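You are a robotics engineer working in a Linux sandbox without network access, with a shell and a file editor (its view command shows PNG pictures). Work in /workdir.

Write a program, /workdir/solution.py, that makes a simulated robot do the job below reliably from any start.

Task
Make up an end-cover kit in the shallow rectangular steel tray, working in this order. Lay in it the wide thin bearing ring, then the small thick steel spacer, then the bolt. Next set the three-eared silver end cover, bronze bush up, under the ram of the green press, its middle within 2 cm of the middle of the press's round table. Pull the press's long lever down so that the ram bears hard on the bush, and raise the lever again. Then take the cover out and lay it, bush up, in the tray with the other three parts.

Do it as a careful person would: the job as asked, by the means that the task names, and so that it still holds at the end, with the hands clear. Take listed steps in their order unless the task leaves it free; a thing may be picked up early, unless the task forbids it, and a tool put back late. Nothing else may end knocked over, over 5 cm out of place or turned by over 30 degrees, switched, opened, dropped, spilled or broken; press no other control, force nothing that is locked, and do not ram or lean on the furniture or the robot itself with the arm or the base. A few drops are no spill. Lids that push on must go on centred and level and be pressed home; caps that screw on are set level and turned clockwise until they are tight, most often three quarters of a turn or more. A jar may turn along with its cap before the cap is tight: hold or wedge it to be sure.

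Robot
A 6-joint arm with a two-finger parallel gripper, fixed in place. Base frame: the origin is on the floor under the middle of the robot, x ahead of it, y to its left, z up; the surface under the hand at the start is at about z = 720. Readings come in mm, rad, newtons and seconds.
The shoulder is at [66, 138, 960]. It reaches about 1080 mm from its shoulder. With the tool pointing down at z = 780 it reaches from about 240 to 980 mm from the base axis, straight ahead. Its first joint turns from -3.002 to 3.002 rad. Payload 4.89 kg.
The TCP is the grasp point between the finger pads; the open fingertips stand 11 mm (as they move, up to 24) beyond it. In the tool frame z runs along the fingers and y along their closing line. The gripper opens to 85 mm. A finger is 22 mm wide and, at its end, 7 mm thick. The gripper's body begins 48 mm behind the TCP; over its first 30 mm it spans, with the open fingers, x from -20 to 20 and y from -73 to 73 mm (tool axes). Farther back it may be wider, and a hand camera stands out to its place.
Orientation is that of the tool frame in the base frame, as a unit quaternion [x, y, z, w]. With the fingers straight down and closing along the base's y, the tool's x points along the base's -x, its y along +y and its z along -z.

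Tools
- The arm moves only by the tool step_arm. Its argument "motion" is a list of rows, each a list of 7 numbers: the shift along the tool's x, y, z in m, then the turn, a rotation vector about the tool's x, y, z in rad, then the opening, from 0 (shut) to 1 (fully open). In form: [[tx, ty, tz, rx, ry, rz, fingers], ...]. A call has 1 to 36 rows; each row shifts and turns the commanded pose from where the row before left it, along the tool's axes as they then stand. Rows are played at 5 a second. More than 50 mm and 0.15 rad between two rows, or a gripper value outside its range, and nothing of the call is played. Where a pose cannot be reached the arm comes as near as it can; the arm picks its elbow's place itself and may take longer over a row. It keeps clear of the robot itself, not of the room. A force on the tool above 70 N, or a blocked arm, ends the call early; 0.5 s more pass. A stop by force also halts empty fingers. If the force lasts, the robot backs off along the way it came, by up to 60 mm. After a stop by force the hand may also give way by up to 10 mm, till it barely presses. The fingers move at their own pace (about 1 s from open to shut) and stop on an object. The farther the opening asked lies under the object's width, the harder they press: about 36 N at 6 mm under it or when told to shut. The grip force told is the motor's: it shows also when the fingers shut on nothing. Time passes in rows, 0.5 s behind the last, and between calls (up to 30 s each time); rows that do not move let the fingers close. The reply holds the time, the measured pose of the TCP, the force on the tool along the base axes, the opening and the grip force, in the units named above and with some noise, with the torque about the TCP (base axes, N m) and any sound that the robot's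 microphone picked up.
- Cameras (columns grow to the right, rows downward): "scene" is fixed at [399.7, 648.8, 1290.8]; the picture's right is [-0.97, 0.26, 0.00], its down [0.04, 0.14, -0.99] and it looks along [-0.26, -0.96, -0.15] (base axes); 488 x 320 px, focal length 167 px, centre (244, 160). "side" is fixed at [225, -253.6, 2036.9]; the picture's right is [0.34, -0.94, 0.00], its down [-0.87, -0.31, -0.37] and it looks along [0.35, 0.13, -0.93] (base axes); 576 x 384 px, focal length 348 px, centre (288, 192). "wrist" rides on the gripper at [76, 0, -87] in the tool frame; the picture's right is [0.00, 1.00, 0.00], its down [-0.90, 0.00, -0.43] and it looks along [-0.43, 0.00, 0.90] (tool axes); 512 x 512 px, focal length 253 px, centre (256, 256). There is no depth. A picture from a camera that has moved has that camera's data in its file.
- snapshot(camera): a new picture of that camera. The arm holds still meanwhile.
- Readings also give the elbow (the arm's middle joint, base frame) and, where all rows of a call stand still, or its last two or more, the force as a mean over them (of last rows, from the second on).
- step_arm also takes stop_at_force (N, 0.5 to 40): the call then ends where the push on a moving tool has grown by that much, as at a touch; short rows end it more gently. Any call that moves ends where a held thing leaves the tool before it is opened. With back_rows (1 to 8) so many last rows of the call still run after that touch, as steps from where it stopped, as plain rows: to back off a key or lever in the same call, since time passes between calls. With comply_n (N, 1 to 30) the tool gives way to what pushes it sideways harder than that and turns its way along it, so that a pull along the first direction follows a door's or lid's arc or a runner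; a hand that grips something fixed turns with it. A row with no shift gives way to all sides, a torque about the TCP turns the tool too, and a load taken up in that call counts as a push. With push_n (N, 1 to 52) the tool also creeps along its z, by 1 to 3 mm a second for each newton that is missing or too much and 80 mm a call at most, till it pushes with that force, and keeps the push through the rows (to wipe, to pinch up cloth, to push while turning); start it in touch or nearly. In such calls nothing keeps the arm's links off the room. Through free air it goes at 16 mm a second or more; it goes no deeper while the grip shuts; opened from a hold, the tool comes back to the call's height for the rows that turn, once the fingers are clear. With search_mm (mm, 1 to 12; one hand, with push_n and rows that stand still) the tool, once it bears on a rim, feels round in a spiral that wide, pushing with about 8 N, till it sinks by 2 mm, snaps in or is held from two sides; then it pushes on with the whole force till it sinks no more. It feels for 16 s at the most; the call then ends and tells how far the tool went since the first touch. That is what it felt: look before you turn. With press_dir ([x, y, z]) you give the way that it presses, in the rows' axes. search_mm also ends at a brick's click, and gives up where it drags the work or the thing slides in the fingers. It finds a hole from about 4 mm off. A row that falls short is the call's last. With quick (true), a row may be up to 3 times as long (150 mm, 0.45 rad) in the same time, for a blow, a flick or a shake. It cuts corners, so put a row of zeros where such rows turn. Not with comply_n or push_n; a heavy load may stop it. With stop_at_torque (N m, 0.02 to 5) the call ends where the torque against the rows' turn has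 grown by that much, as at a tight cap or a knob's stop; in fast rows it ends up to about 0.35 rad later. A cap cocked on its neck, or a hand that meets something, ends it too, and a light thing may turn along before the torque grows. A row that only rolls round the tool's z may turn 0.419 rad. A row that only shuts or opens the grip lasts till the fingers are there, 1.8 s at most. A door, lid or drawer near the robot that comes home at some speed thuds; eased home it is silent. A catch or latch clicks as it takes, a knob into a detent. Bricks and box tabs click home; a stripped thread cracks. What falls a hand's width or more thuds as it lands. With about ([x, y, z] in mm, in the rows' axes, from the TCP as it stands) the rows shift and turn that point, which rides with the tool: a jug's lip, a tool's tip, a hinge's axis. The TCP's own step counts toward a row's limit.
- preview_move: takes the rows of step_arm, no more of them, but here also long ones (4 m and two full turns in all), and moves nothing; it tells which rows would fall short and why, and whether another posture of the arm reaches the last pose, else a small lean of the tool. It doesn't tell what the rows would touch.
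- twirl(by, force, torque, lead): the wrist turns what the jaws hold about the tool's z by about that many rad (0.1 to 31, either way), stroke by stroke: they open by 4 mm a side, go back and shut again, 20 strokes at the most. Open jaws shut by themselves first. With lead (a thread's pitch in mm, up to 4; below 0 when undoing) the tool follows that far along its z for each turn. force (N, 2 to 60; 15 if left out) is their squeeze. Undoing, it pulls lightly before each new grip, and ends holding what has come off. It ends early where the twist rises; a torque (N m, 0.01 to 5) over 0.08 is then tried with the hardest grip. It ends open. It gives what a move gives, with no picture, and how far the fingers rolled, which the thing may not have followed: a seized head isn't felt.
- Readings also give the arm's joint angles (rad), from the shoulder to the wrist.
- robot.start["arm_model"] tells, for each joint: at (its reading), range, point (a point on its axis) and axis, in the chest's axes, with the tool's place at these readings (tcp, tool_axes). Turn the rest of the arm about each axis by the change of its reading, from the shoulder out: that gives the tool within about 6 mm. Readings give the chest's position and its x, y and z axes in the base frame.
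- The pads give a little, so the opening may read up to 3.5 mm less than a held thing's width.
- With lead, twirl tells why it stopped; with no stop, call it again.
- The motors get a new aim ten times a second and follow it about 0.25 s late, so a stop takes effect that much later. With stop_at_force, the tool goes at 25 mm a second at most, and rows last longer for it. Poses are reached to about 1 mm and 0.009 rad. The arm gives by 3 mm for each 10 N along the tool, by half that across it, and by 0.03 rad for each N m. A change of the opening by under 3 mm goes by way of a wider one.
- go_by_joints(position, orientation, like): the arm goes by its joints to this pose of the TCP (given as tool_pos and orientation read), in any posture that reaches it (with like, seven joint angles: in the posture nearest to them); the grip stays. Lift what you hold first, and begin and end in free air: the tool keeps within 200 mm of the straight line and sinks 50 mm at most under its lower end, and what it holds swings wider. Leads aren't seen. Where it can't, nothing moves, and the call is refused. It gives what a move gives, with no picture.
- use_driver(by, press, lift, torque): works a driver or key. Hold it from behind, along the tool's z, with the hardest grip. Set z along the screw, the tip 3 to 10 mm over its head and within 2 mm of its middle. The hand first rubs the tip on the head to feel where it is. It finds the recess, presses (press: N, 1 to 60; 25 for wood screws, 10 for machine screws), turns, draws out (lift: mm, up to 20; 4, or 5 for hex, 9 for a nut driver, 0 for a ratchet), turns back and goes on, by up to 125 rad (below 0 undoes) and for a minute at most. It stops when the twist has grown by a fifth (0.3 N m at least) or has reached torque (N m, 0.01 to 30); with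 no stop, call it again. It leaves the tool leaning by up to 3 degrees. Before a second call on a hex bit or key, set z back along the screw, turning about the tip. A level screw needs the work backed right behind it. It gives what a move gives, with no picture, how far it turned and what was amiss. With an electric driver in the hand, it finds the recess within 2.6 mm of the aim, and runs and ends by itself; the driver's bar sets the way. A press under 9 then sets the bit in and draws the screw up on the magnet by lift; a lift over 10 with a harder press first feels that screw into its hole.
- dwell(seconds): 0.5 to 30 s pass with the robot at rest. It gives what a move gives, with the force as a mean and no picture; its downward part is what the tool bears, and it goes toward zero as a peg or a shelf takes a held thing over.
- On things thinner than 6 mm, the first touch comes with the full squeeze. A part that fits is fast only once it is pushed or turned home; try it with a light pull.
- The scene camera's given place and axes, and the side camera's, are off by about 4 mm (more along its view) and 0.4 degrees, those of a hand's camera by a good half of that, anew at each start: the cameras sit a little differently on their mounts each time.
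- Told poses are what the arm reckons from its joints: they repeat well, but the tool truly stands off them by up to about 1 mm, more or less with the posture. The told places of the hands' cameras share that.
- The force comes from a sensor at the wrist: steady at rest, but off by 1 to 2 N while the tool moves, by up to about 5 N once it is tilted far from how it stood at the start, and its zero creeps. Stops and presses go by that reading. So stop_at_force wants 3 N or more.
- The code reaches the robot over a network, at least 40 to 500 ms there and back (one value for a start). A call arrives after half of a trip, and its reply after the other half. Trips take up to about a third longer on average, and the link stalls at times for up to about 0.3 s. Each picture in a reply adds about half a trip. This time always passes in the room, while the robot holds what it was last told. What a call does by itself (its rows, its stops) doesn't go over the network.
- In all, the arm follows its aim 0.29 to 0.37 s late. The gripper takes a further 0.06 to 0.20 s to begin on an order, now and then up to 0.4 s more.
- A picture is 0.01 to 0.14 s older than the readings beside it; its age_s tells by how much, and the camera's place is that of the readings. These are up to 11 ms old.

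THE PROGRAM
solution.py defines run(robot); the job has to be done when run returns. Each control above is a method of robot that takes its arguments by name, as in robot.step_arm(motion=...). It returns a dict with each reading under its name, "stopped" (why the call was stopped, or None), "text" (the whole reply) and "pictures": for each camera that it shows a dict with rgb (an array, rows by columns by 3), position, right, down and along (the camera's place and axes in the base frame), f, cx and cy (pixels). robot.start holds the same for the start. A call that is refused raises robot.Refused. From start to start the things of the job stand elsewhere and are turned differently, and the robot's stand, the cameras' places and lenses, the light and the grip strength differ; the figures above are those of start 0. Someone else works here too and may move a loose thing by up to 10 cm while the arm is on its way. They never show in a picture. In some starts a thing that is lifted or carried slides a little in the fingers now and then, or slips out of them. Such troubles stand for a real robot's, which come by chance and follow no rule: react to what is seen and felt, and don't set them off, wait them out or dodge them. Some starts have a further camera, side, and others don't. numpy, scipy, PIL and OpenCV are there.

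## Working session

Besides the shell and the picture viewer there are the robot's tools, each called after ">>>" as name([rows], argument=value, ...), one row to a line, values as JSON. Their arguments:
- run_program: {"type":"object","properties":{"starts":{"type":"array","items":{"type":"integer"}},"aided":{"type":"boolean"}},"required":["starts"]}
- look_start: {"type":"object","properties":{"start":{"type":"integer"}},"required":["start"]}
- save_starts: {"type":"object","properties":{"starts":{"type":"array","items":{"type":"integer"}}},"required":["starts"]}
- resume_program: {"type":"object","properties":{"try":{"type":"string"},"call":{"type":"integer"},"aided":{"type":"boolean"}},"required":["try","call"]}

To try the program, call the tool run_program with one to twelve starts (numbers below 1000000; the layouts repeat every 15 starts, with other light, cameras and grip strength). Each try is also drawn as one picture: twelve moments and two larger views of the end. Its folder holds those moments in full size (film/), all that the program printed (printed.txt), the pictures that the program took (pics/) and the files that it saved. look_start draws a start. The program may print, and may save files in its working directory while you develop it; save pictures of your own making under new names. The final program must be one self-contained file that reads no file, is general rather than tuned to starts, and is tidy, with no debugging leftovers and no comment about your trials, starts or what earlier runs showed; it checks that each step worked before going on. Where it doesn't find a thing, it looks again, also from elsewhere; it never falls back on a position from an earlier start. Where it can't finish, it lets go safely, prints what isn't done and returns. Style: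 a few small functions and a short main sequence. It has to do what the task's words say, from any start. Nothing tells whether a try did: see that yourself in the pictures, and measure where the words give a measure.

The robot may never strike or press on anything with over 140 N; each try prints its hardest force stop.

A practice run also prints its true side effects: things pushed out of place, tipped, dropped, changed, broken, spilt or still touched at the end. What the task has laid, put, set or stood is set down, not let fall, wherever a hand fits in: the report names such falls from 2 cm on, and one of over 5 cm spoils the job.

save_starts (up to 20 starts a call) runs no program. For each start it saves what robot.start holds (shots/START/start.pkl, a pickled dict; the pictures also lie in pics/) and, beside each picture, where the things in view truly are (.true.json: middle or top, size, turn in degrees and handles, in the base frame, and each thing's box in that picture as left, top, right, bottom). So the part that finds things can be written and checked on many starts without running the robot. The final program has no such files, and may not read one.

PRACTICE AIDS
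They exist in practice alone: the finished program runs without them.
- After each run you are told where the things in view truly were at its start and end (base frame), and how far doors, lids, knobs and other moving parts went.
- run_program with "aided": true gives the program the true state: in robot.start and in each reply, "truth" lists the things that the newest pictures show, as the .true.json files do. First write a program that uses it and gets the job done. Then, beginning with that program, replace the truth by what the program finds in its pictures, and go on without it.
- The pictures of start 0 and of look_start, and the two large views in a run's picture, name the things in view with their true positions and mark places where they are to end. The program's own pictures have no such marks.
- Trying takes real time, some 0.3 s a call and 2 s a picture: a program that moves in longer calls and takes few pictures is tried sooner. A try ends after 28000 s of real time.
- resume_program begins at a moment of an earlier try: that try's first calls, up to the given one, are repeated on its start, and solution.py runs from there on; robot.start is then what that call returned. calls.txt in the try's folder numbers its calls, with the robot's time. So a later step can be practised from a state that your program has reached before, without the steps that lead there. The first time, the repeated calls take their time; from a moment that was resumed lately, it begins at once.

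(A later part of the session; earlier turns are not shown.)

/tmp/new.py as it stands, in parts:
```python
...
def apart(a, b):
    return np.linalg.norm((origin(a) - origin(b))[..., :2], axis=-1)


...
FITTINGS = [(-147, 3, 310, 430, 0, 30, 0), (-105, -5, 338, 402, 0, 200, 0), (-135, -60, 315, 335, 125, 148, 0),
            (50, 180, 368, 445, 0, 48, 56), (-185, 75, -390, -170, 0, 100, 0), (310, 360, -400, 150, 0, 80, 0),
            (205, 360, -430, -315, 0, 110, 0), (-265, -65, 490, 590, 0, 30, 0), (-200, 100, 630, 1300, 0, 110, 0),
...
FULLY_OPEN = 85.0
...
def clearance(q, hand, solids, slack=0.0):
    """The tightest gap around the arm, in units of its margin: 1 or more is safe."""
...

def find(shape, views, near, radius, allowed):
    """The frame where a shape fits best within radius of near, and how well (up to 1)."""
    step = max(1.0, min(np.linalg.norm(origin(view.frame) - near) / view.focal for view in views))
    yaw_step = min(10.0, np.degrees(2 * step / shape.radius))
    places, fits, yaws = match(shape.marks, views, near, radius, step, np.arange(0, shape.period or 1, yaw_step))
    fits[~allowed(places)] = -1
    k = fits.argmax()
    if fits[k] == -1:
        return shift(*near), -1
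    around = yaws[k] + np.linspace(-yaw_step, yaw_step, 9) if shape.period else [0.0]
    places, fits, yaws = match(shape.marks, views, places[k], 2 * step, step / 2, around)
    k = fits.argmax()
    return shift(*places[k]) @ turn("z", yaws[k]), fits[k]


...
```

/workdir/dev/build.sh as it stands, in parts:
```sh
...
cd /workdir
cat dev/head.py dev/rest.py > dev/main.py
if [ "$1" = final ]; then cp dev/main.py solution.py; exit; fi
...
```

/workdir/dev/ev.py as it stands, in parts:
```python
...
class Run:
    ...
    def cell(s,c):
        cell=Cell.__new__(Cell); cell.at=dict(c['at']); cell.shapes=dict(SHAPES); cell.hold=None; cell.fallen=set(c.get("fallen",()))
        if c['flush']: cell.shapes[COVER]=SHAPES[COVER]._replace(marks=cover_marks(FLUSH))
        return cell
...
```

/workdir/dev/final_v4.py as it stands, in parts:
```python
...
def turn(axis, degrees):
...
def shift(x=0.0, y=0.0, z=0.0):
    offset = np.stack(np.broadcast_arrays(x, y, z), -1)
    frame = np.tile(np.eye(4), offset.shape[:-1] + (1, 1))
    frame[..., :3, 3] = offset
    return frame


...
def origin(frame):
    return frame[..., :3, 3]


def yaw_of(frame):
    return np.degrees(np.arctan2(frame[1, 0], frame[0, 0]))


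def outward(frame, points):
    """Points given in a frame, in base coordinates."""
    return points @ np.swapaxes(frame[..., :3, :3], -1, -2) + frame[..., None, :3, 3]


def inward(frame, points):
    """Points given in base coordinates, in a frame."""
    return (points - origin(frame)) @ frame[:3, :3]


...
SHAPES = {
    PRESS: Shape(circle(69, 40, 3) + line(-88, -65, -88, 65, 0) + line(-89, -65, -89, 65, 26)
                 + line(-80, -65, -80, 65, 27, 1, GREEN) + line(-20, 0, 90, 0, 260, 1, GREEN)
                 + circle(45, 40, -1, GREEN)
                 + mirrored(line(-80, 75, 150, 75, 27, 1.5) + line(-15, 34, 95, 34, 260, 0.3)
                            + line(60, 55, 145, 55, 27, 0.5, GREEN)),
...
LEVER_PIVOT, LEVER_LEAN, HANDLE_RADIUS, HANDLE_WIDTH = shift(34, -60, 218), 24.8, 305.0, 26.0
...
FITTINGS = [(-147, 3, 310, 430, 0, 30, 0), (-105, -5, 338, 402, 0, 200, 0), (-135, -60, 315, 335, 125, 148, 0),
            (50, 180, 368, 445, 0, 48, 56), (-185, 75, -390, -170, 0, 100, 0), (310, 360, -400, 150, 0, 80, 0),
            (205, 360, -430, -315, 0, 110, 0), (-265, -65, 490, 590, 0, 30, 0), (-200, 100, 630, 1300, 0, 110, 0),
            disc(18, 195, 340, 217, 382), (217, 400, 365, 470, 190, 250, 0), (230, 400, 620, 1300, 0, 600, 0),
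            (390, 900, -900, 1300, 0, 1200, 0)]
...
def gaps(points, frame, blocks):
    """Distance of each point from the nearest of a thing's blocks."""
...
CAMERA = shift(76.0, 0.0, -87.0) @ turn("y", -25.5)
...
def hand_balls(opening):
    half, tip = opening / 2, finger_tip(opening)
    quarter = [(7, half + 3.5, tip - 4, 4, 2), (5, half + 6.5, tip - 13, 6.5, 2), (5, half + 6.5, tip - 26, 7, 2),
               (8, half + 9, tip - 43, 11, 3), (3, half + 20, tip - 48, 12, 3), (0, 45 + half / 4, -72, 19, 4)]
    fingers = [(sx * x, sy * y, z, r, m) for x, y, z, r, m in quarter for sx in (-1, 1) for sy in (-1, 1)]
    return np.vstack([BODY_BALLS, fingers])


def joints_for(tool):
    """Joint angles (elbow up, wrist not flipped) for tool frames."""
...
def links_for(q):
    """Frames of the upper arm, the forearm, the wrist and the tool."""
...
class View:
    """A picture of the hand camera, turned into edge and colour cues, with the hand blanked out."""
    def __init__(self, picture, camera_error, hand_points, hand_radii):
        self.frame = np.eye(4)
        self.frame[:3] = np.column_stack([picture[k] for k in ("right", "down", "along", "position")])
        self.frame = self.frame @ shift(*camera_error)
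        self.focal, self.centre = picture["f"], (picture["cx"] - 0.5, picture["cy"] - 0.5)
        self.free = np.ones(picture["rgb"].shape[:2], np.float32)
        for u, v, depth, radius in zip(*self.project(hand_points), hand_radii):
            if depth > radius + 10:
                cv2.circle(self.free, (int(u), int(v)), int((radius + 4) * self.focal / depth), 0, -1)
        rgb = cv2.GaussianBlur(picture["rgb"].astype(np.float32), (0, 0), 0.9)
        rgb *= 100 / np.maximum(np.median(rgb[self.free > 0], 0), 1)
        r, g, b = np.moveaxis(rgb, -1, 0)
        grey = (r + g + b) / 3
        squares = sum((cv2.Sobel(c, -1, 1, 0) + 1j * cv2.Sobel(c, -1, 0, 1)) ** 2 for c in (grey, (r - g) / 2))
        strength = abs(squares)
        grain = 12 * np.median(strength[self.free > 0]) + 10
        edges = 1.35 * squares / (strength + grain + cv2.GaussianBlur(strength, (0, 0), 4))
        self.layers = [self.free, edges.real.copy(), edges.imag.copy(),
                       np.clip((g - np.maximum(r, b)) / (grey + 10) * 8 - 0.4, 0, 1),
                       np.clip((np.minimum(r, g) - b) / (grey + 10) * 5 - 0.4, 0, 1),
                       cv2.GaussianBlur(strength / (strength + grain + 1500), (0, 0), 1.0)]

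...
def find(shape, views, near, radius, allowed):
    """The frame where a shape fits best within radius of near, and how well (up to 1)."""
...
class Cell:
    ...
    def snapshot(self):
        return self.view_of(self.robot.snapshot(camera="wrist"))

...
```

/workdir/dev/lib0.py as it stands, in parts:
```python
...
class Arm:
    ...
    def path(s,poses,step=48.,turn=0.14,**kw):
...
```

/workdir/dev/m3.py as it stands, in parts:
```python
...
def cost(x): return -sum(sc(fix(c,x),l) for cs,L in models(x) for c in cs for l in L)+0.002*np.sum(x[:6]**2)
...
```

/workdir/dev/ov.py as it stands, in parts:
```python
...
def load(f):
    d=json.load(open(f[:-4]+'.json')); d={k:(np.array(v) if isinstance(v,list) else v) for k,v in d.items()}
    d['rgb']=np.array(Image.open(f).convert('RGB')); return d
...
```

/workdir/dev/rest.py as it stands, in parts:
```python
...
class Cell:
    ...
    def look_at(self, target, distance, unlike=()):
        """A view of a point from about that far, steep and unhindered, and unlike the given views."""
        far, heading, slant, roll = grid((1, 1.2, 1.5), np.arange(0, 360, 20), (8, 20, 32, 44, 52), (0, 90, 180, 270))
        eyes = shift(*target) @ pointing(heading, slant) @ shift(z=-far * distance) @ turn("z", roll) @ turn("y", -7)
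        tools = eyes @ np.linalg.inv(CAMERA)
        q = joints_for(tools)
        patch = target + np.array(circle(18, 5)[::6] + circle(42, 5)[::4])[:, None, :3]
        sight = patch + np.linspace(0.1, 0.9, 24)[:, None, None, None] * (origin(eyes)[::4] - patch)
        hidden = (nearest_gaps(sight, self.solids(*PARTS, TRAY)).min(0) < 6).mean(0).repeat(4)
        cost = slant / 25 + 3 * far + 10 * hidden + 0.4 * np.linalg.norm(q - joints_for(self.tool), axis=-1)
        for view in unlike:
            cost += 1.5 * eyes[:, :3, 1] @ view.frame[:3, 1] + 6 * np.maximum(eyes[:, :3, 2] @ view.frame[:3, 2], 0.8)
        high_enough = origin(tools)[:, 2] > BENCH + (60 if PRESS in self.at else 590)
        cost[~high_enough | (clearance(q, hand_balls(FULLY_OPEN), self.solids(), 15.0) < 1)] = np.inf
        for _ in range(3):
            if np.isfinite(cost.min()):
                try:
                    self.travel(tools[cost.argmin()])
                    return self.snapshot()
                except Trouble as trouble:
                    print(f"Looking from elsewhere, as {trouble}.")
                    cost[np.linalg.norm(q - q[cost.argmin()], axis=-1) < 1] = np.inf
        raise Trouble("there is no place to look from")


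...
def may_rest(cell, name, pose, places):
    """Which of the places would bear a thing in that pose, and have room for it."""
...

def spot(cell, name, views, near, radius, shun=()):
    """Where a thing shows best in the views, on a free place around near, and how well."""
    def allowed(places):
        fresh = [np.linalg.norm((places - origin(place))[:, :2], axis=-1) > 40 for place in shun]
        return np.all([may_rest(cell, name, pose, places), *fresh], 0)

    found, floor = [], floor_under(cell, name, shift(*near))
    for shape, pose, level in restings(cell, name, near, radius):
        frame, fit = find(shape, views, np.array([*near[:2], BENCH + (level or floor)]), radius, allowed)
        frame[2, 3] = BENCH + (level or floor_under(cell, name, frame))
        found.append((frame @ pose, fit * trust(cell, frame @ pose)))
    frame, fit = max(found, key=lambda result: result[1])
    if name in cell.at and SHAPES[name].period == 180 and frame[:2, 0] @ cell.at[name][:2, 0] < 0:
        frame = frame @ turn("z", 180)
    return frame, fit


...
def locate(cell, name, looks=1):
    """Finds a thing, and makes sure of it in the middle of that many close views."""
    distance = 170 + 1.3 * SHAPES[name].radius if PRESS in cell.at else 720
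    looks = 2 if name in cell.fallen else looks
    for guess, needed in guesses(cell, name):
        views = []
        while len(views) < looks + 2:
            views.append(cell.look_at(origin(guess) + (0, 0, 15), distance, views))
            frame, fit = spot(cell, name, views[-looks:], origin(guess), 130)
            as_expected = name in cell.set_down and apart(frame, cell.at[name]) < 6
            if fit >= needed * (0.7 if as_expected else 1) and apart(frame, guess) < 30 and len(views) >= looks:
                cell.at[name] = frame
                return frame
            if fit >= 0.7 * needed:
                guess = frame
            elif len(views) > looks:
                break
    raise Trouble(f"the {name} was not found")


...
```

```bash
cd /workdir/runs && awk '{printf "%s %s %s | ", $1,$2,substr($4,1,2)}' 029_start412037/calls.txt; echo; python - <<'E'
import cv2,numpy as np,glob,os
def mont(d,a,b,out,size=240,cols=8):
    fs=sorted(glob.glob(d+'/pics/*_wrist.png'))
    print(len(fs),[os.path.basename(f)[:3] for f in fs])
    fs=fs[a:b]
    ims=[]
    for f in fs:
        im=cv2.resize(cv2.imread(f),(size,size),interpolation=cv2.INTER_AREA); cv2.putText(im,os.path.basename(f)[:3],(5,20),0,0.6,(0,255,255),2); ims.append(im)
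    while len(ims)%cols: ims.append(np.zeros_like(ims[0]))
    cv2.imwrite(out,np.vstack([np.hstack(ims[i:i+cols]) for i in range(0,len(ims),cols)]))
mont('029_start412037',0,56,'/tmp/m1.png')
E
```

```text
1 12.3 st | 2 12.7 sn | 3 17.9 st | 4 18.2 sn | 5 22.2 st | 6 22.6 sn | 7 26.6 st | 8 27.0 sn | 9 31.2 st | 10 31.6 sn | 11 39.0 st | 12 39.4 sn | 13 41.1 st | 14 41.5 sn | 15 45.9 st | 16 46.3 sn | 17 49.3 st | 18 49.8 sn | 19 58.5 st | 20 61.3 st | 21 61.7 sn | 22 65.0 st | 23 65.4 sn | 24 71.9 st | 25 72.3 sn | 26 78.4 st | 27 78.7 sn | 28 88.0 st | 29 88.3 sn | 30 102.9 st | 31 103.3 sn | 32 110.5 st | 33 110.9 sn | 34 116.3 st | 35 116.7 sn | 36 121.2 st | 37 121.5 sn | 38 126.5 st | 39 126.9 sn | 40 135.3 st | 41 139.9 st | 42 141.5 st | 43 141.9 sn | 44 144.1 st | 45 147.2 st | 46 149.8 st | 47 152.1 st | 48 157.3 st | 49 159.8 st | 50 163.1 st | 51 164.7 st | 52 166.9 st | 53 170.0 st | 54 170.4 sn | 55 175.0 st | 56 175.4 sn | 57 178.1 st | 58 178.4 sn | 59 184.3 st | 60 184.6 sn | 61 191.6 st | 62 198.0 st | 63 199.6 st | 64 200.0 sn | 65 202.2 st | 66 205.3 st | 67 207.8 st | 68 210.1 st | 69 217.2 st | 70 219.6 st | 71 223.1 st | 72 224.8 st | 73 227.0 st | 74 229.9 st | 75 230.2 sn | 76 234.7 st | 77 235.1 sn | 78 238.0 st | 79 238.3 sn | 80 244.8 st | 81 245.1 sn | 82 255.0 st | 83 260.4 st | 84 262.0 st | 85 262.6 sn | 86 265.0 st | 87 268.1 st | 88 269.9 st | 89 272.2 st | 90 278.0 st | 91 280.5 st | 92 283.8 st | 93 285.4 st | 94 287.7 st | 95 290.7 st | 96 291.2 sn | 97 294.9 st | 98 295.3 sn | 99 300.3 st | 100 300.8 sn | 101 304.0 st | 102 304.4 sn | 103 310.3 st | 104 310.6 sn | 105 314.3 st | 106 314.7 sn | 107 319.0 st | 108 319.3 sn | 109 323.8 st | 110 324.1 sn | 111 335.2 st | 112 335.7 sn | 113 340.6 st | 114 341.1 sn | 115 344.0 st | 116 344.4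 sn | 117 358.3 st | 118 358.7 sn | 119 361.9 st | 120 363.7 st | 121 373.8 st | 122 379.6 st | 123 380.0 sn | 124 391.5 st | 125 391.9 sn | 126 396.1 st | 127 396.5 sn | 128 401.7 st | 129 402.1 sn | 130 408.1 st | 131 408.5 sn | 132 412.3 st | 133 412.7 sn | 134 416.6 st | 135 417.0 sn | 136 421.1 st | 137 421.4 sn | 138 442.1 st | 139 442.4 sn | 140 444.5 st | 141 444.9 sn | 142 454.0 st | 143 456.9 st | 144 457.2 sn | 145 489.6 st | 146 491.2 st | 147 491.6 sn | 148 494.7 st | 149 495.0 sn | 150 523.3 st | 151 523.6 sn | 152 528.6 st | 153 529.0 sn | 154 532.7 st | 155 533.2 sn | 156 542.1 st | 157 542.4 sn | 158 546.4 st | 159 546.8 sn | 160 550.6 st | 161 551.0 sn | 162 555.3 st | 163 555.7 sn | 164 567.7 st | 165 568.0 sn | 166 577.1 st | 167 579.9 st | 168 580.2 sn | 169 585.6 st | 170 586.0 sn | 171 588.2 st | 172 593.6 st | 173 595.3 st | 174 595.7 sn | 175 598.0 st | 176 601.0 st | 177 603.5 st | 178 605.9 st | 179 610.7 st | 180 618.6 st | 181 621.7 st | 182 623.3 st | 183 628.5 st | 184 631.6 st | 185 632.0 sn | 186 634.4 st | 187 639.2 st | 188 643.8 st | 189 646.0 st | 190 648.3 st | 191 654.6 st | 192 656.4 st | 193 658.3 st | 194 660.2 st | 195 662.0 st | 196 663.9 st | 197 665.3 st | 198 666.8 st | 199 668.2 st | 200 669.7 st | 201 671.2 st | 202 672.6 st | 203 674.1 st | 204 675.5 st | 205 677.0 st | 206 678.4 st | 207 679.9 st | 208 681.3 st | 209 682.7 st | 210 684.2 st | 211 685.7 st | 212 687.1 st | 213 688.5 st | 214 689.8 st | 215 692.0 st | 216 694.1 st | 217 702.4 st | 218 705.1 st | 219 706.4 st | 220 708.5 st | 221 710.5 st | 222 712.6 st | 223 719.1 st | 224 719.5 sn | 225 725.4 st | 226 725.8 sn | 227 728.0 st | 228 731.6 st | 229 739.4 st | 230 742.3 st | 231 744.8 st | 232 750.0 st | 233 755.0 st | 234 757.5 st | 235 760.8 st | 236 762.5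 st | 237 764.7 st | 238 769.8 st | 239 770.2 sn | 240 772.9 st | 241 773.3 sn | 242 775.4 st | 243 775.8 sn | 244 777.9 st | 245 778.2 sn | 246 780.3 st | 247 780.6 sn | 248 783.1 st | 249 783.6 sn | 
76 ['000', '003', '006', '008', '011', '013', '017', '019', '022', '024', '028', '031', '034', '037', '040', '043', '046', '048', '051', '054', '059', '073', '076', '078', '081', '086', '099', '101', '104', '106', '111', '124', '126', '128', '131', '133', '135', '138', '140', '142', '145', '147', '149', '156', '158', '160', '163', '165', '167', '169', '171', '174', '176', '179', '183', '185', '188', '190', '192', '194', '196', '198', '201', '203', '206', '209', '213', '225', '266', '268', '283', '285', '287', '289', '291', '293']
```

View /tmp/m1.png

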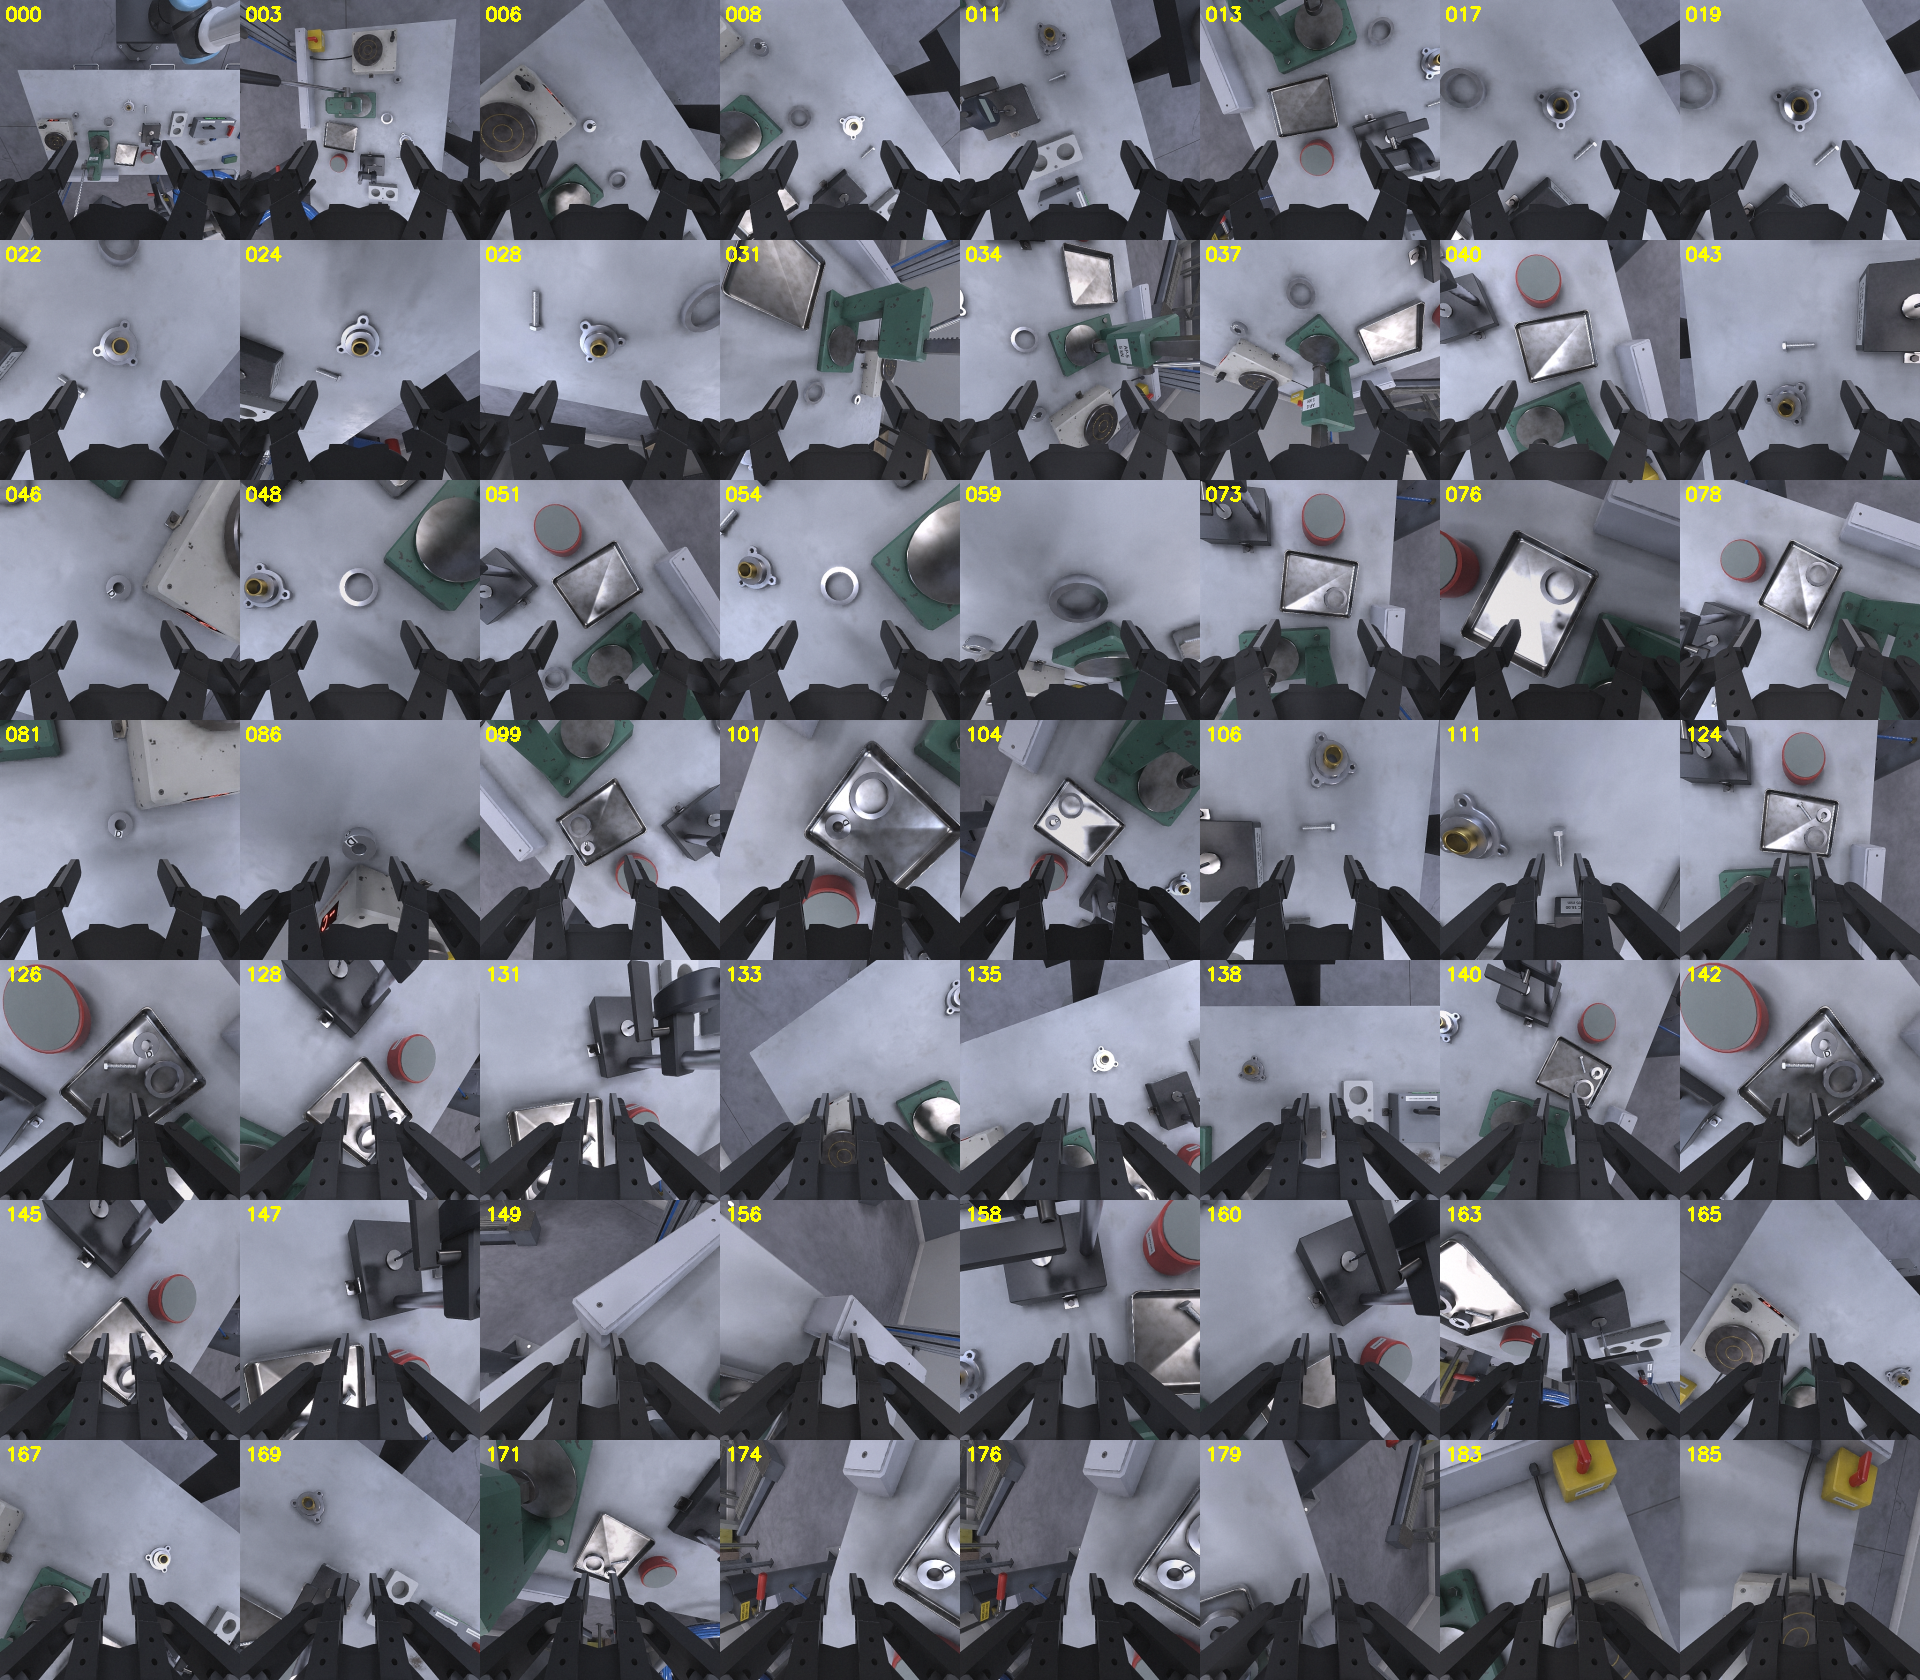

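```bash
cd /workdir && export OMP_NUM_THREADS=1; cat > /tmp/chk.py <<'E'
import sys,json,types,cv2,numpy as np
S=types.ModuleType('S'); exec(open('/workdir/dev/final_v4.py').read(),S.__dict__)
for n in (126,142,149,156):
    p=json.load(open(f'/workdir/runs/029_start412037/pics/{n}_wrist.json'))
    p['rgb']=cv2.imread(f'/workdir/runs/029_start412037/pics/{n}_wrist.png')[...,::-1]
    fr=np.eye(4); fr[:3]=np.column_stack([p[k] for k in ("right","down","along","position")])
    tool=fr@np.linalg.inv(S.CAMERA@S.turn('z',90))
    b=S.hand_balls(22)
    v=S.View(p,np.zeros(3),S.outward(tool,b[:,:3]),b[:,3])
    f,fit=S.find(S.SHAPES[S.BOLT],[v],np.array([926.,-110,723]),130,lambda pl:np.ones(len(pl),bool))
    g,fit2=S.find(S.SHAPES[S.BOLT],[v],np.array([926.,-110,723]),10,lambda pl:np.ones(len(pl),bool))
    print(n,S.origin(f).round(1),round(S.yaw_of(f)),round(fit,3),'| near',S.origin(g).round(1),round(S.yaw_of(g)),round(fit2,3), 'tcp',S.origin(tool).round(),tool[:3,2].round(2),S.joints_for(tool).round(2))
E
timeout 200 python /tmp/chk.py; cat > solution.py <<'E'
def run(robot):
    print(robot.start["text"][:900])
    robot.snapshot(camera="scene"); robot.snapshot(camera="wrist")
E
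ls runs/029_start412037/pics | sed -n 80,100p | tr '\n' ' '
```

```text
126 [826. -78. 723.] -96 0.345 | near [ 926. -111.  723.] -53 0.316 tcp [ 903. -130.  846.] [ 0.14  0.12 -0.98] [-0.36  0.95  0.97  2.01  1.41  2.1 ]
142 [825.  -77.5 723. ] -100 0.355 | near [ 926. -111.  723.] -53 0.331 tcp [ 906. -132.  846.] [ 0.14  0.11 -0.98] [-0.36  0.96  0.95  1.99  1.42  2.09]
149 [ 996.5 -236.   723. ] 95 0.159 | near [ 914. -122.  723.] -4 0.0 tcp [1070. -196.  798.] [ 0.58 -0.51 -0.64] [-0.24  1.47  0.43  2.71  1.94 -2.83]
156 [1016.  -166.5  723. ] 59 0.16 | near [ 914. -122.  723.] -4 0.0 tcp [1070. -211.  813.] [ 0.6  -0.4  -0.69] [-0.29  1.4   0.49  2.68  1.79  2.11]
138_wrist.png 140_wrist.json 140_wrist.png 142_wrist.json 142_wrist.png 145_wrist.json 145_wrist.png 147_wrist.json 147_wrist.png 149_wrist.json 149_wrist.png 156_wrist.json 156_wrist.png 158_wrist.json 158_wrist.png 160_wrist.json 160_wrist.png 163_wrist.json 163_wrist.png 165_wrist.json 165_wrist.png 
```

>>> resume_program(try="029_start412037", call=119)

```text
start 412037: the program ran to its end; ended at 363 s after 2 calls; force stops 1, the hardest at 70 N; side effects: none; picture: runs/030_start412037/film.png
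truly, at the start (base frame, mm): bearing outer ring middle [623.0, -275.0, 728.0], turned -47.0 degrees; steel drip tray middle [911.0, -150.0, 732.0], turned -98.0 degrees; steel spacer middle [571.0, -494.0, 729.0], turned -112.0 degrees; bolt middle [530.0, -31.0, 729.0], turned 1.0 degrees; bearing end cover middle [510.0, -142.0, 730.0], turned -96.0 degrees; arbor press table top [780.0, -350.0, 760.0], turned -90.0 degrees; press lever middle [883.0, -409.0, 1086.0], turned to -0.0 degrees (shut 0.0, open 118.0); steel drip tray top [911.0, -150.0, 723.0], turned -98.0 degrees
truly, at the end (base frame, mm): bearing outer ring middle [959.0, -187.0, 732.0], turned -53.0 degrees; steel drip tray middle [911.0, -150.0, 732.0], turned -98.0 degrees; steel spacer middle [981.0, -121.0, 733.0], turned -30.0 degrees; bolt middle [926.0, -110.0, 733.0], turned -53.0 degrees; bearing end cover middle [510.0, -142.0, 730.0], turned -96.0 degrees; arbor press table top [780.0, -350.0, 760.0], turned -90.0 degrees; press lever middle [883.0, -409.0, 1086.0], turned to -0.0 degrees (shut 0.0, open 118.0); steel drip tray top [911.0, -150.0, 723.0], turned -98.0 degrees; red degreaser wick tin middle [919.0, 20.0, 744.0], turned -90.0 degrees; press ram middle [780.0, -350.0, 926.0], slid to 0.0 (shut 0.0, open 45.0); gauge lifting lever middle [695.0, -24.0, 858.0], turned to -0.0 degrees (shut 0.0, open 60.0); gauge plunger middle [690.0, 20.0, 801.0], slid to -0.0 (shut 0.0, open 37.0)
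truly, parts that move: press lever turns from 0 (shut) to 118 (open) degrees: -0 at the start, -0 to -0 on the way, -0 at the end; press ram slides from 0 (shut) to 45 (open) mm: 0 at the start, 0 to 0 on the way, 0 at the end; heater switch turns from 0 (shut) to 90 (open) degrees: 0 at the start, 0 to 0 on the way, 0 at the end; safety gear drawer slides from 0 (shut) to 360 (open) mm: 0 at the start, 0 to 0 on the way, 0 at the end; gauge lifting lever turns from 0 (shut) to 60 (open) degrees: -0 at the start, -0 to -0 on the way, -0 at the end; bronze bush slides from 0 (shut) to 11 (open) mm: 0 at the start, 0 to 0 on the way, 0 at the end; gauge plunger slides from 0 (shut) to 37 (open) mm: -0 at the start, -0 to -0 on the way, -0 at the end; black clamp lever turns from 0 (shut) to 90 (open) degrees: 0 at the start, 0 to 0 on the way, 0 at the end
t: 361.9
tool_pos: [1075.6, -188.5, 798.3]
orientation: [0.854, -0.301, 0.396, 0.152]
force: [-3.3, 2.3, 1.9]
torque: [0.16, 0.1, 0.0]
gripper_width: 23.3
grasp_force: 0.1
joint angles: [-0.23, 1.485, 0.0, 0.386, 2.69, 1.929, -2.852]
elbow: [473.9, -90.1, 995.9]
joints allow a turn about the tool's z of: [5.76, -0.175]
chest position: [-0.0, 0.1, 960.1]
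chest axes: [[1.0, -0.0001, 0.0001], [0.0001, 1.0, -0.0001], [-0.0001, 0.0001, 1.0]]
stops so far: 1, the hardest at 70 N
stopped in row 5: the force on the tool passed its limit at 70 N (the readings are from after the stop); the commanded pose is now the measured one
```

View /workdir/runs/030_start412037/film.png

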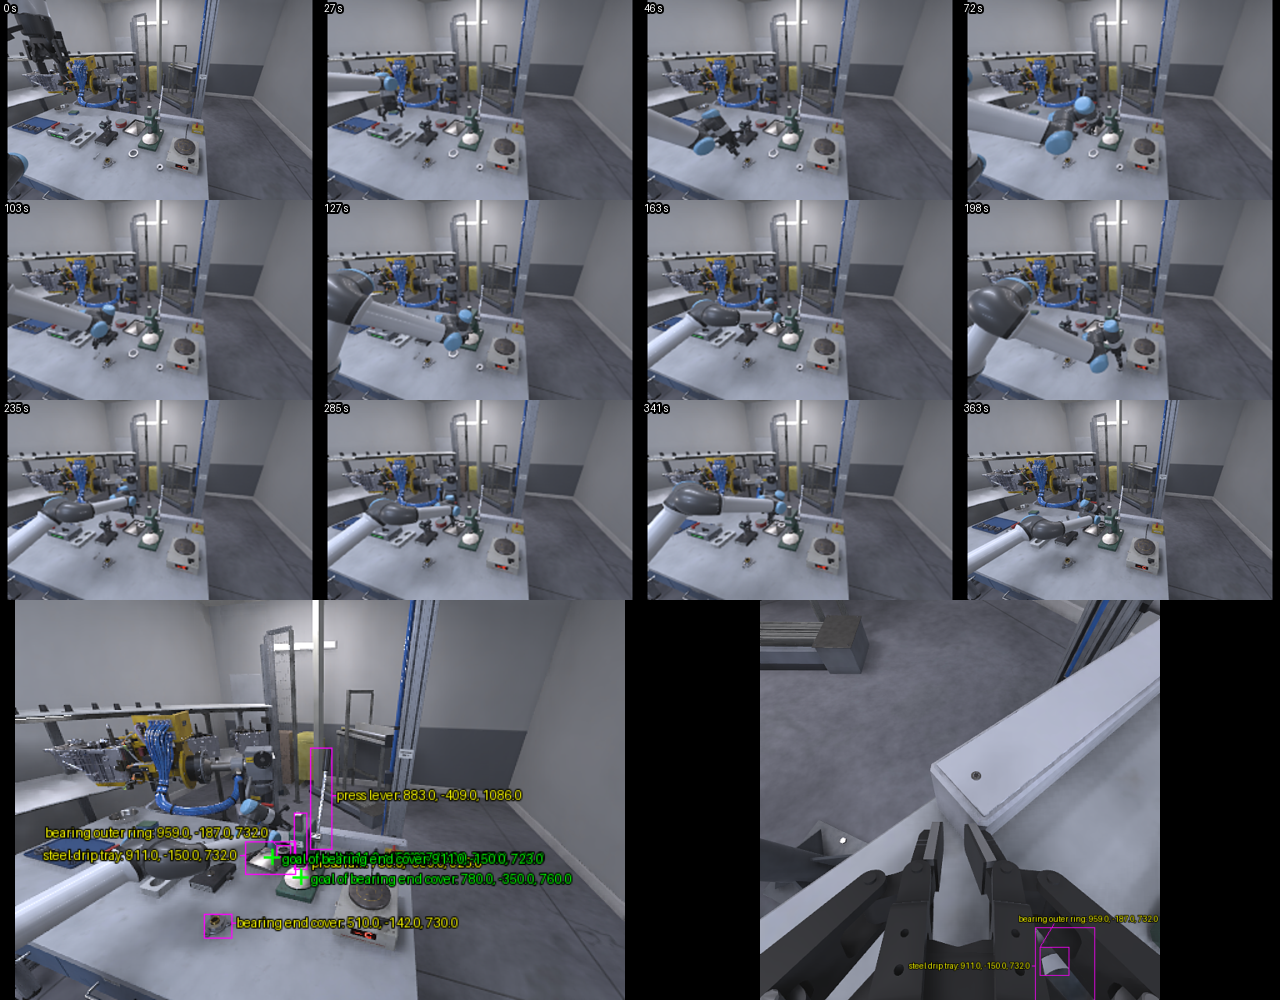

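```bash
cd /workdir && cp dev/final_v4.py solution.py; ls runs/030_start412037/pics runs/030_start412037/film | tail -30; cat > /tmp/chk2.py <<'E'
import sys,json,types,cv2,numpy as np
from scipy.spatial.transform import Rotation
S=types.ModuleType('S'); exec(open('/workdir/dev/final_v4.py').read(),S.__dict__)
P=S.shift(780,-350,720)
tool=S.shift(1075.6,-188.5,798.3); tool[:3,:3]=Rotation.from_quat([0.854,-0.301,0.396,0.152]).as_matrix()
q=S.joints_for(tool); print(q.round(3))
groups=(S.UPPER_BALLS,S.FORE_BALLS,S.WRIST_BALLS,S.hand_balls(23))
solids={'press':(P,S.SHAPES[S.PRESS].blocks),'fit':(P,S.FITTINGS),'lever':(P@S.LEVER_PIVOT@S.turn('y',S.LEVER_LEAN),S.LEVER_BLOCKS)}
for nm,fr,b in zip('upper fore wrist tool'.split(),S.links_for(q),groups):
    pts=S.outward(fr,b[:,:3])
    for k,s in solids.items():
        g=S.gaps(pts,*s)-b[:,3]; i=g.argmin(); print(nm,k,g[i].round(1),b[i],S.inward(P,pts[i]).round())
E
python /tmp/chk2.py
```

```text
runs/030_start412037/film:
00_0s.png
01_27s.png
02_46s.png
03_72s.png
04_103s.png
05_127s.png
06_163s.png
07_198s.png
08_235s.png
09_285s.png
10_341s.png
11_363s.png

runs/030_start412037/pics:
153_scene.json
153_scene.png
154_wrist.json
154_wrist.png
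[-0.231  1.486  0.384  2.689  1.929 -2.852]
upper press 453.2 [  0 138 300  62  10] [-397.  416.  265.]
upper fit 218.0 [  0 138 300  62  10] [-397.  416.  265.]
upper lever 569.6 [  0 138 300  62  10] [-397.  416.  265.]
fore press 77.9 [  0.   7. 401.  63.  10.] [ 67. 172. 158.]
fore fit 57.5 [  0.    7.  200.5  63.   10. ] [-120.  216.  217.]
fore lever 169.6 [  0.   7. 401.  63.  10.] [ 67. 172. 158.]
wrist press 116.2 [  0 -90   0  62  10] [ 67. 210. 160.]
wrist fit 35.9 [ 0  0  0 65 10] [ 87. 298. 160.]
wrist lever 207.5 [  0 -90   0  62  10] [ 67. 210. 160.]
tool press 122.3 [  0.     47.875 -72.     19.      4.   ] [223. 160. 125.]
tool fit 4.4 [ 7.         15.         20.45590278  4.          2.        ] [302. 137.  71.]
tool lever 279.8 [  0.     47.875 -72.     19.      4.   ] [223. 160. 125.]
```

```bash
cd /workdir && cat > /tmp/ov.py <<'E'
import sys,json,types,cv2,numpy as np,itertools
S=types.ModuleType('S'); exec(open('/workdir/dev/final_v4.py').read(),S.__dict__)
P=S.shift(780,-350,720)
ims=[]
for n in ('003','149','156','174','124','183'):
    p=json.load(open(f'/workdir/runs/029_start412037/pics/{n}_wrist.json'))
    im=cv2.resize(cv2.imread(f'/workdir/runs/029_start412037/pics/{n}_wrist.png'),(640,640),interpolation=cv2.INTER_CUBIC)
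    fr=np.eye(4); fr[:3]=np.column_stack([p[k] for k in ("right","down","along","position")])
    for b in S.FITTINGS[:11]:
        if b[6]: continue
        c=np.array(list(itertools.product(b[0:2],b[2:4],b[4:6])),float)
        for i,j in itertools.combinations(range(8),2):
            if (c[i]!=c[j]).sum()==1:
                x=S.inward(fr,S.outward(P,np.linspace(c[i],c[j],60))); x=x[x[:,2]>20]
                uv=(256+x[:,:2]/x[:,2:]*p['f'])*1.25
                if len(uv)>1: cv2.polylines(im,[uv.astype(np.int32)],False,(0,255,255),1)
    cv2.putText(im,n,(5,20),0,0.7,(0,0,255),2); ims.append(im)
cv2.imwrite('/tmp/m.png',np.vstack([np.hstack(ims[:3]),np.hstack(ims[3:])]))
E
python /tmp/ov.py
```

```text
(no output)
```

View /tmp/m.png

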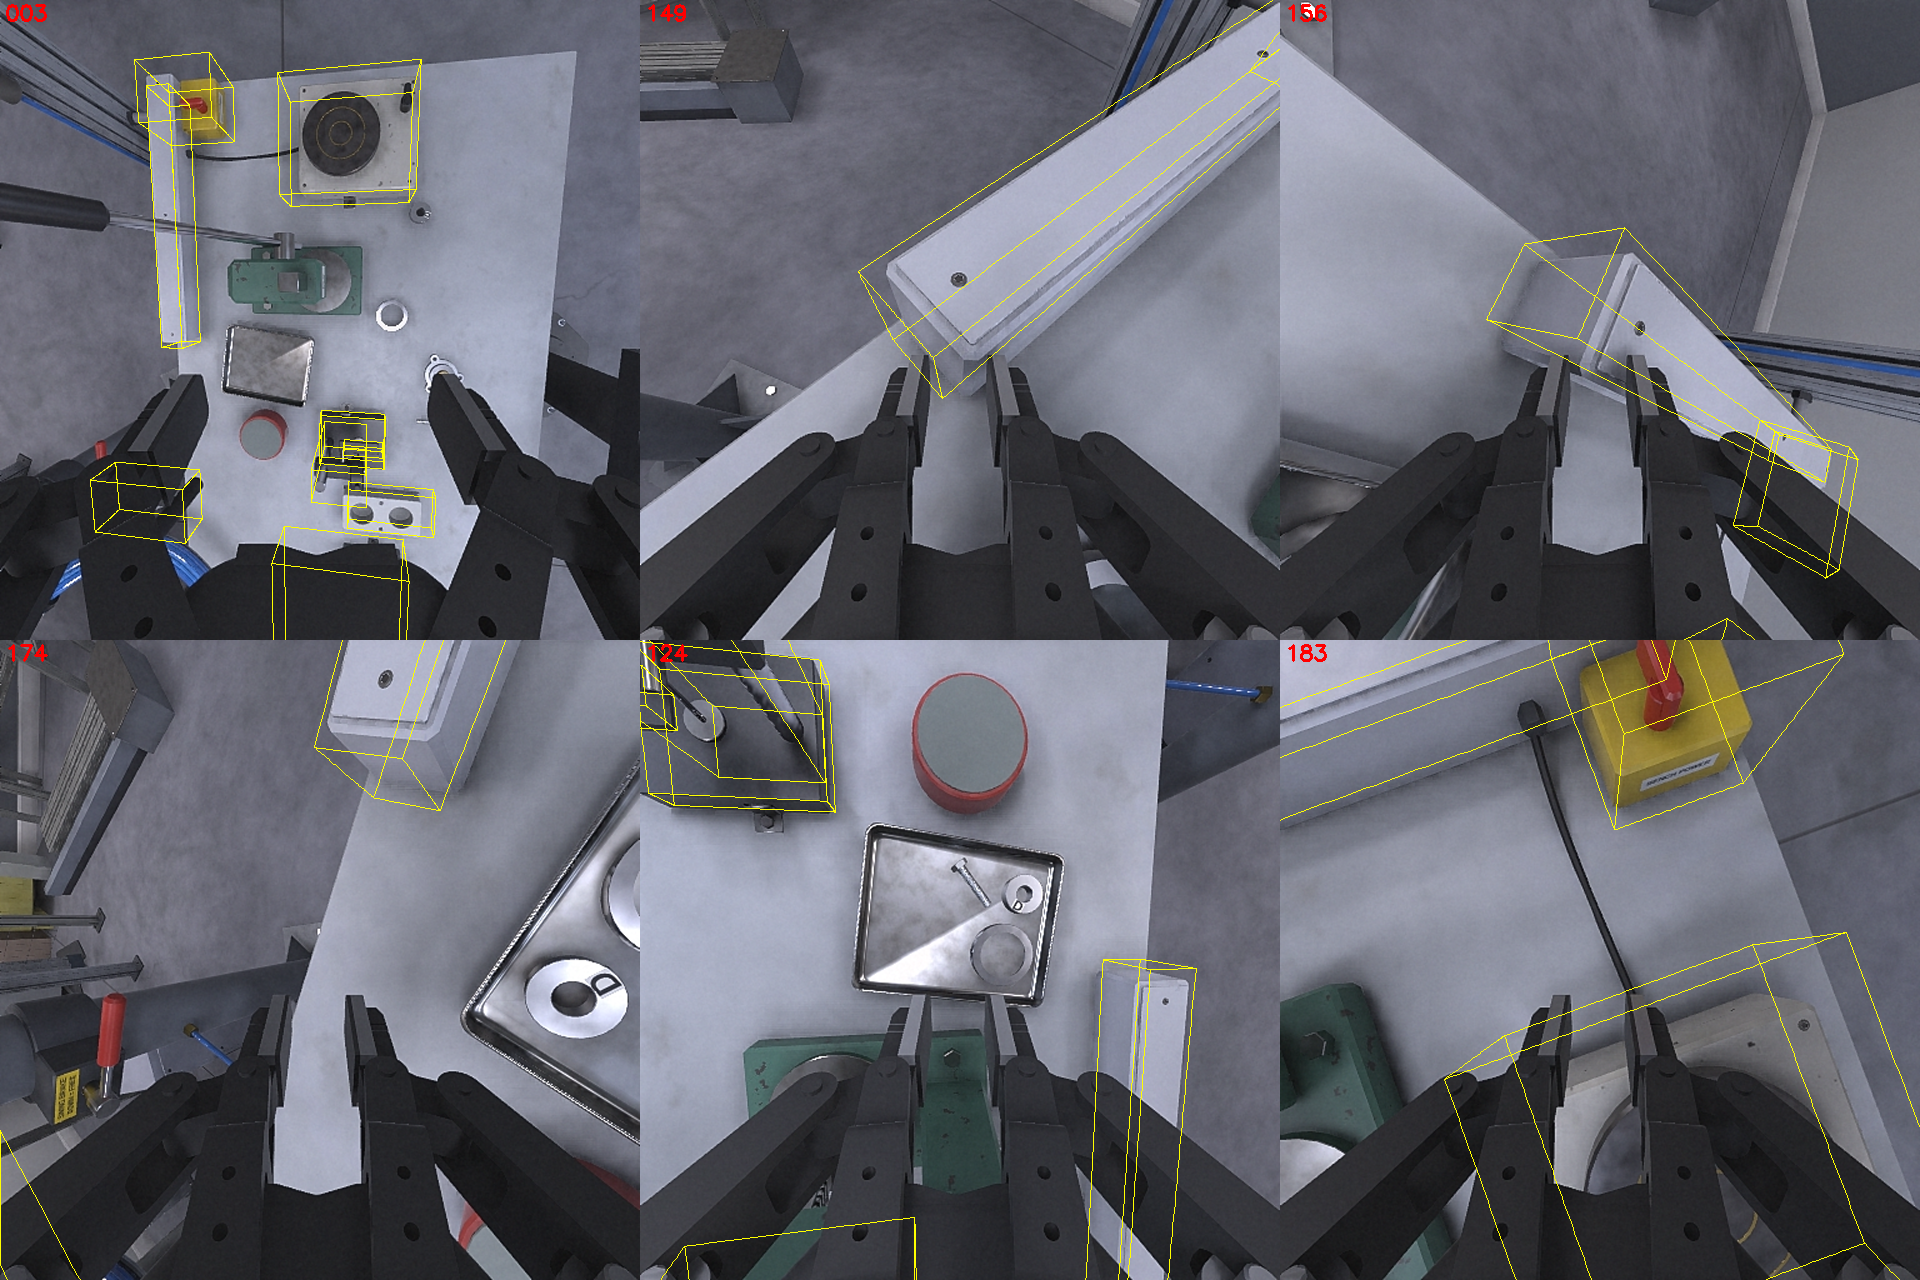

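```bash
cd /workdir && python - <<'E'
h=open('dev/head.py').read(); r=open('dev/rest.py').read()
def rep(s,a,b):
    assert s.count(a)==1,a
    return s.replace(a,b)
h=rep(h,"(310, 360, -400, 150, 0, 80, 0)","(295, 360, -400, 150, 0, 80, 0)")
h=rep(h,'''def find(shape, views, near, radius, allowed):
    """The frame where a shape fits best within radius of near, and how well (up to 1)."""''',
'''def find(shape, views, near, radius, odds):
    """The frame where a shape fits best within radius of near, and how well (up to 1). odds(places)
    tells how much each place is favoured; 0 rules it out."""''')
h=rep(h,'''    fits[~allowed(places)] = -1
    k = fits.argmax()
    if fits[k] == -1:
''','''    fits = fits * odds(places)
    k = fits.argmax()
    if fits[k] <= 0:
''')
r=rep(r,'''    """Where a thing shows best in the views, on a free place around near, and how well."""
    def allowed(places):
        fresh = [np.linalg.norm((places - origin(place))[:, :2], axis=-1) > 40 for place in shun]
        return np.all([may_rest(cell, name, pose, places), *fresh], 0)
''','''    """Where a thing shows best in the views, on a free place around near, and how well."""
    def odds(places):
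        fresh = [np.linalg.norm((places - origin(place))[:, :2], axis=-1) > 40 for place in shun]
        return np.all([may_rest(cell, name, pose, places), *fresh], 0) / allowance(cell, name, places)
''')
r=rep(r,"BENCH + (level or floor)]), radius, allowed)","BENCH + (level or floor)]), radius, odds)")
r=rep(r,'''def spot(cell, name''','''def allowance(cell, name, places):
    """A weaker fit will do where a part has been set down."""
    if name not in cell.set_down:
        return 1.0
    return np.where(np.linalg.norm((places - origin(cell.at[name]))[..., :2], axis=-1) < 6, 0.7, 1.0)


def spot(cell, name''')
r=rep(r,'''            as_expected = name in cell.set_down and apart(frame, cell.at[name]) < 6
            if fit >= needed * (0.7 if as_expected else 1) and apart(frame, guess) < 30 and len(views) >= looks:
''','''            if fit >= needed * allowance(cell, name, origin(frame)) and apart(frame, guess) < 30 and len(views) >= looks:
''')
r=rep(r,'''        cost[~high_enough | (clearance(q, hand_balls(FULLY_OPEN), self.solids(), 15.0) < 1)] = np.inf
''','''        open_or_shut = np.vstack([hand_balls(FULLY_OPEN), hand_balls(0)])
        cost[~high_enough | (clearance(q, open_or_shut, self.solids(), 15.0) < 1)] = np.inf
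''')
open('dev/head.py','w').write(h); open('dev/rest.py','w').write(r)
E
cat dev/head.py dev/rest.py > /tmp/new.py; awk 'length>120{print FNR": "$0}' /tmp/new.py; sed -i 's#/workdir/dev/final_v4.py#/tmp/new.py#' /tmp/ov.py; python /tmp/ov.py; grep -n "find(\|allowed" dev/wrap.py dev/fuzz.py dev/slips.py /tmp/new.py
```

```text
628:             if fit >= needed * allowance(cell, name, origin(frame)) and apart(frame, guess) < 30 and len(views) >= looks:
/tmp/new.py:351:def find(shape, views, near, radius, odds):
/tmp/new.py:579:        frame, fit = find(shape, views, np.array([*near[:2], BENCH + (level or floor)]), radius, odds)
```

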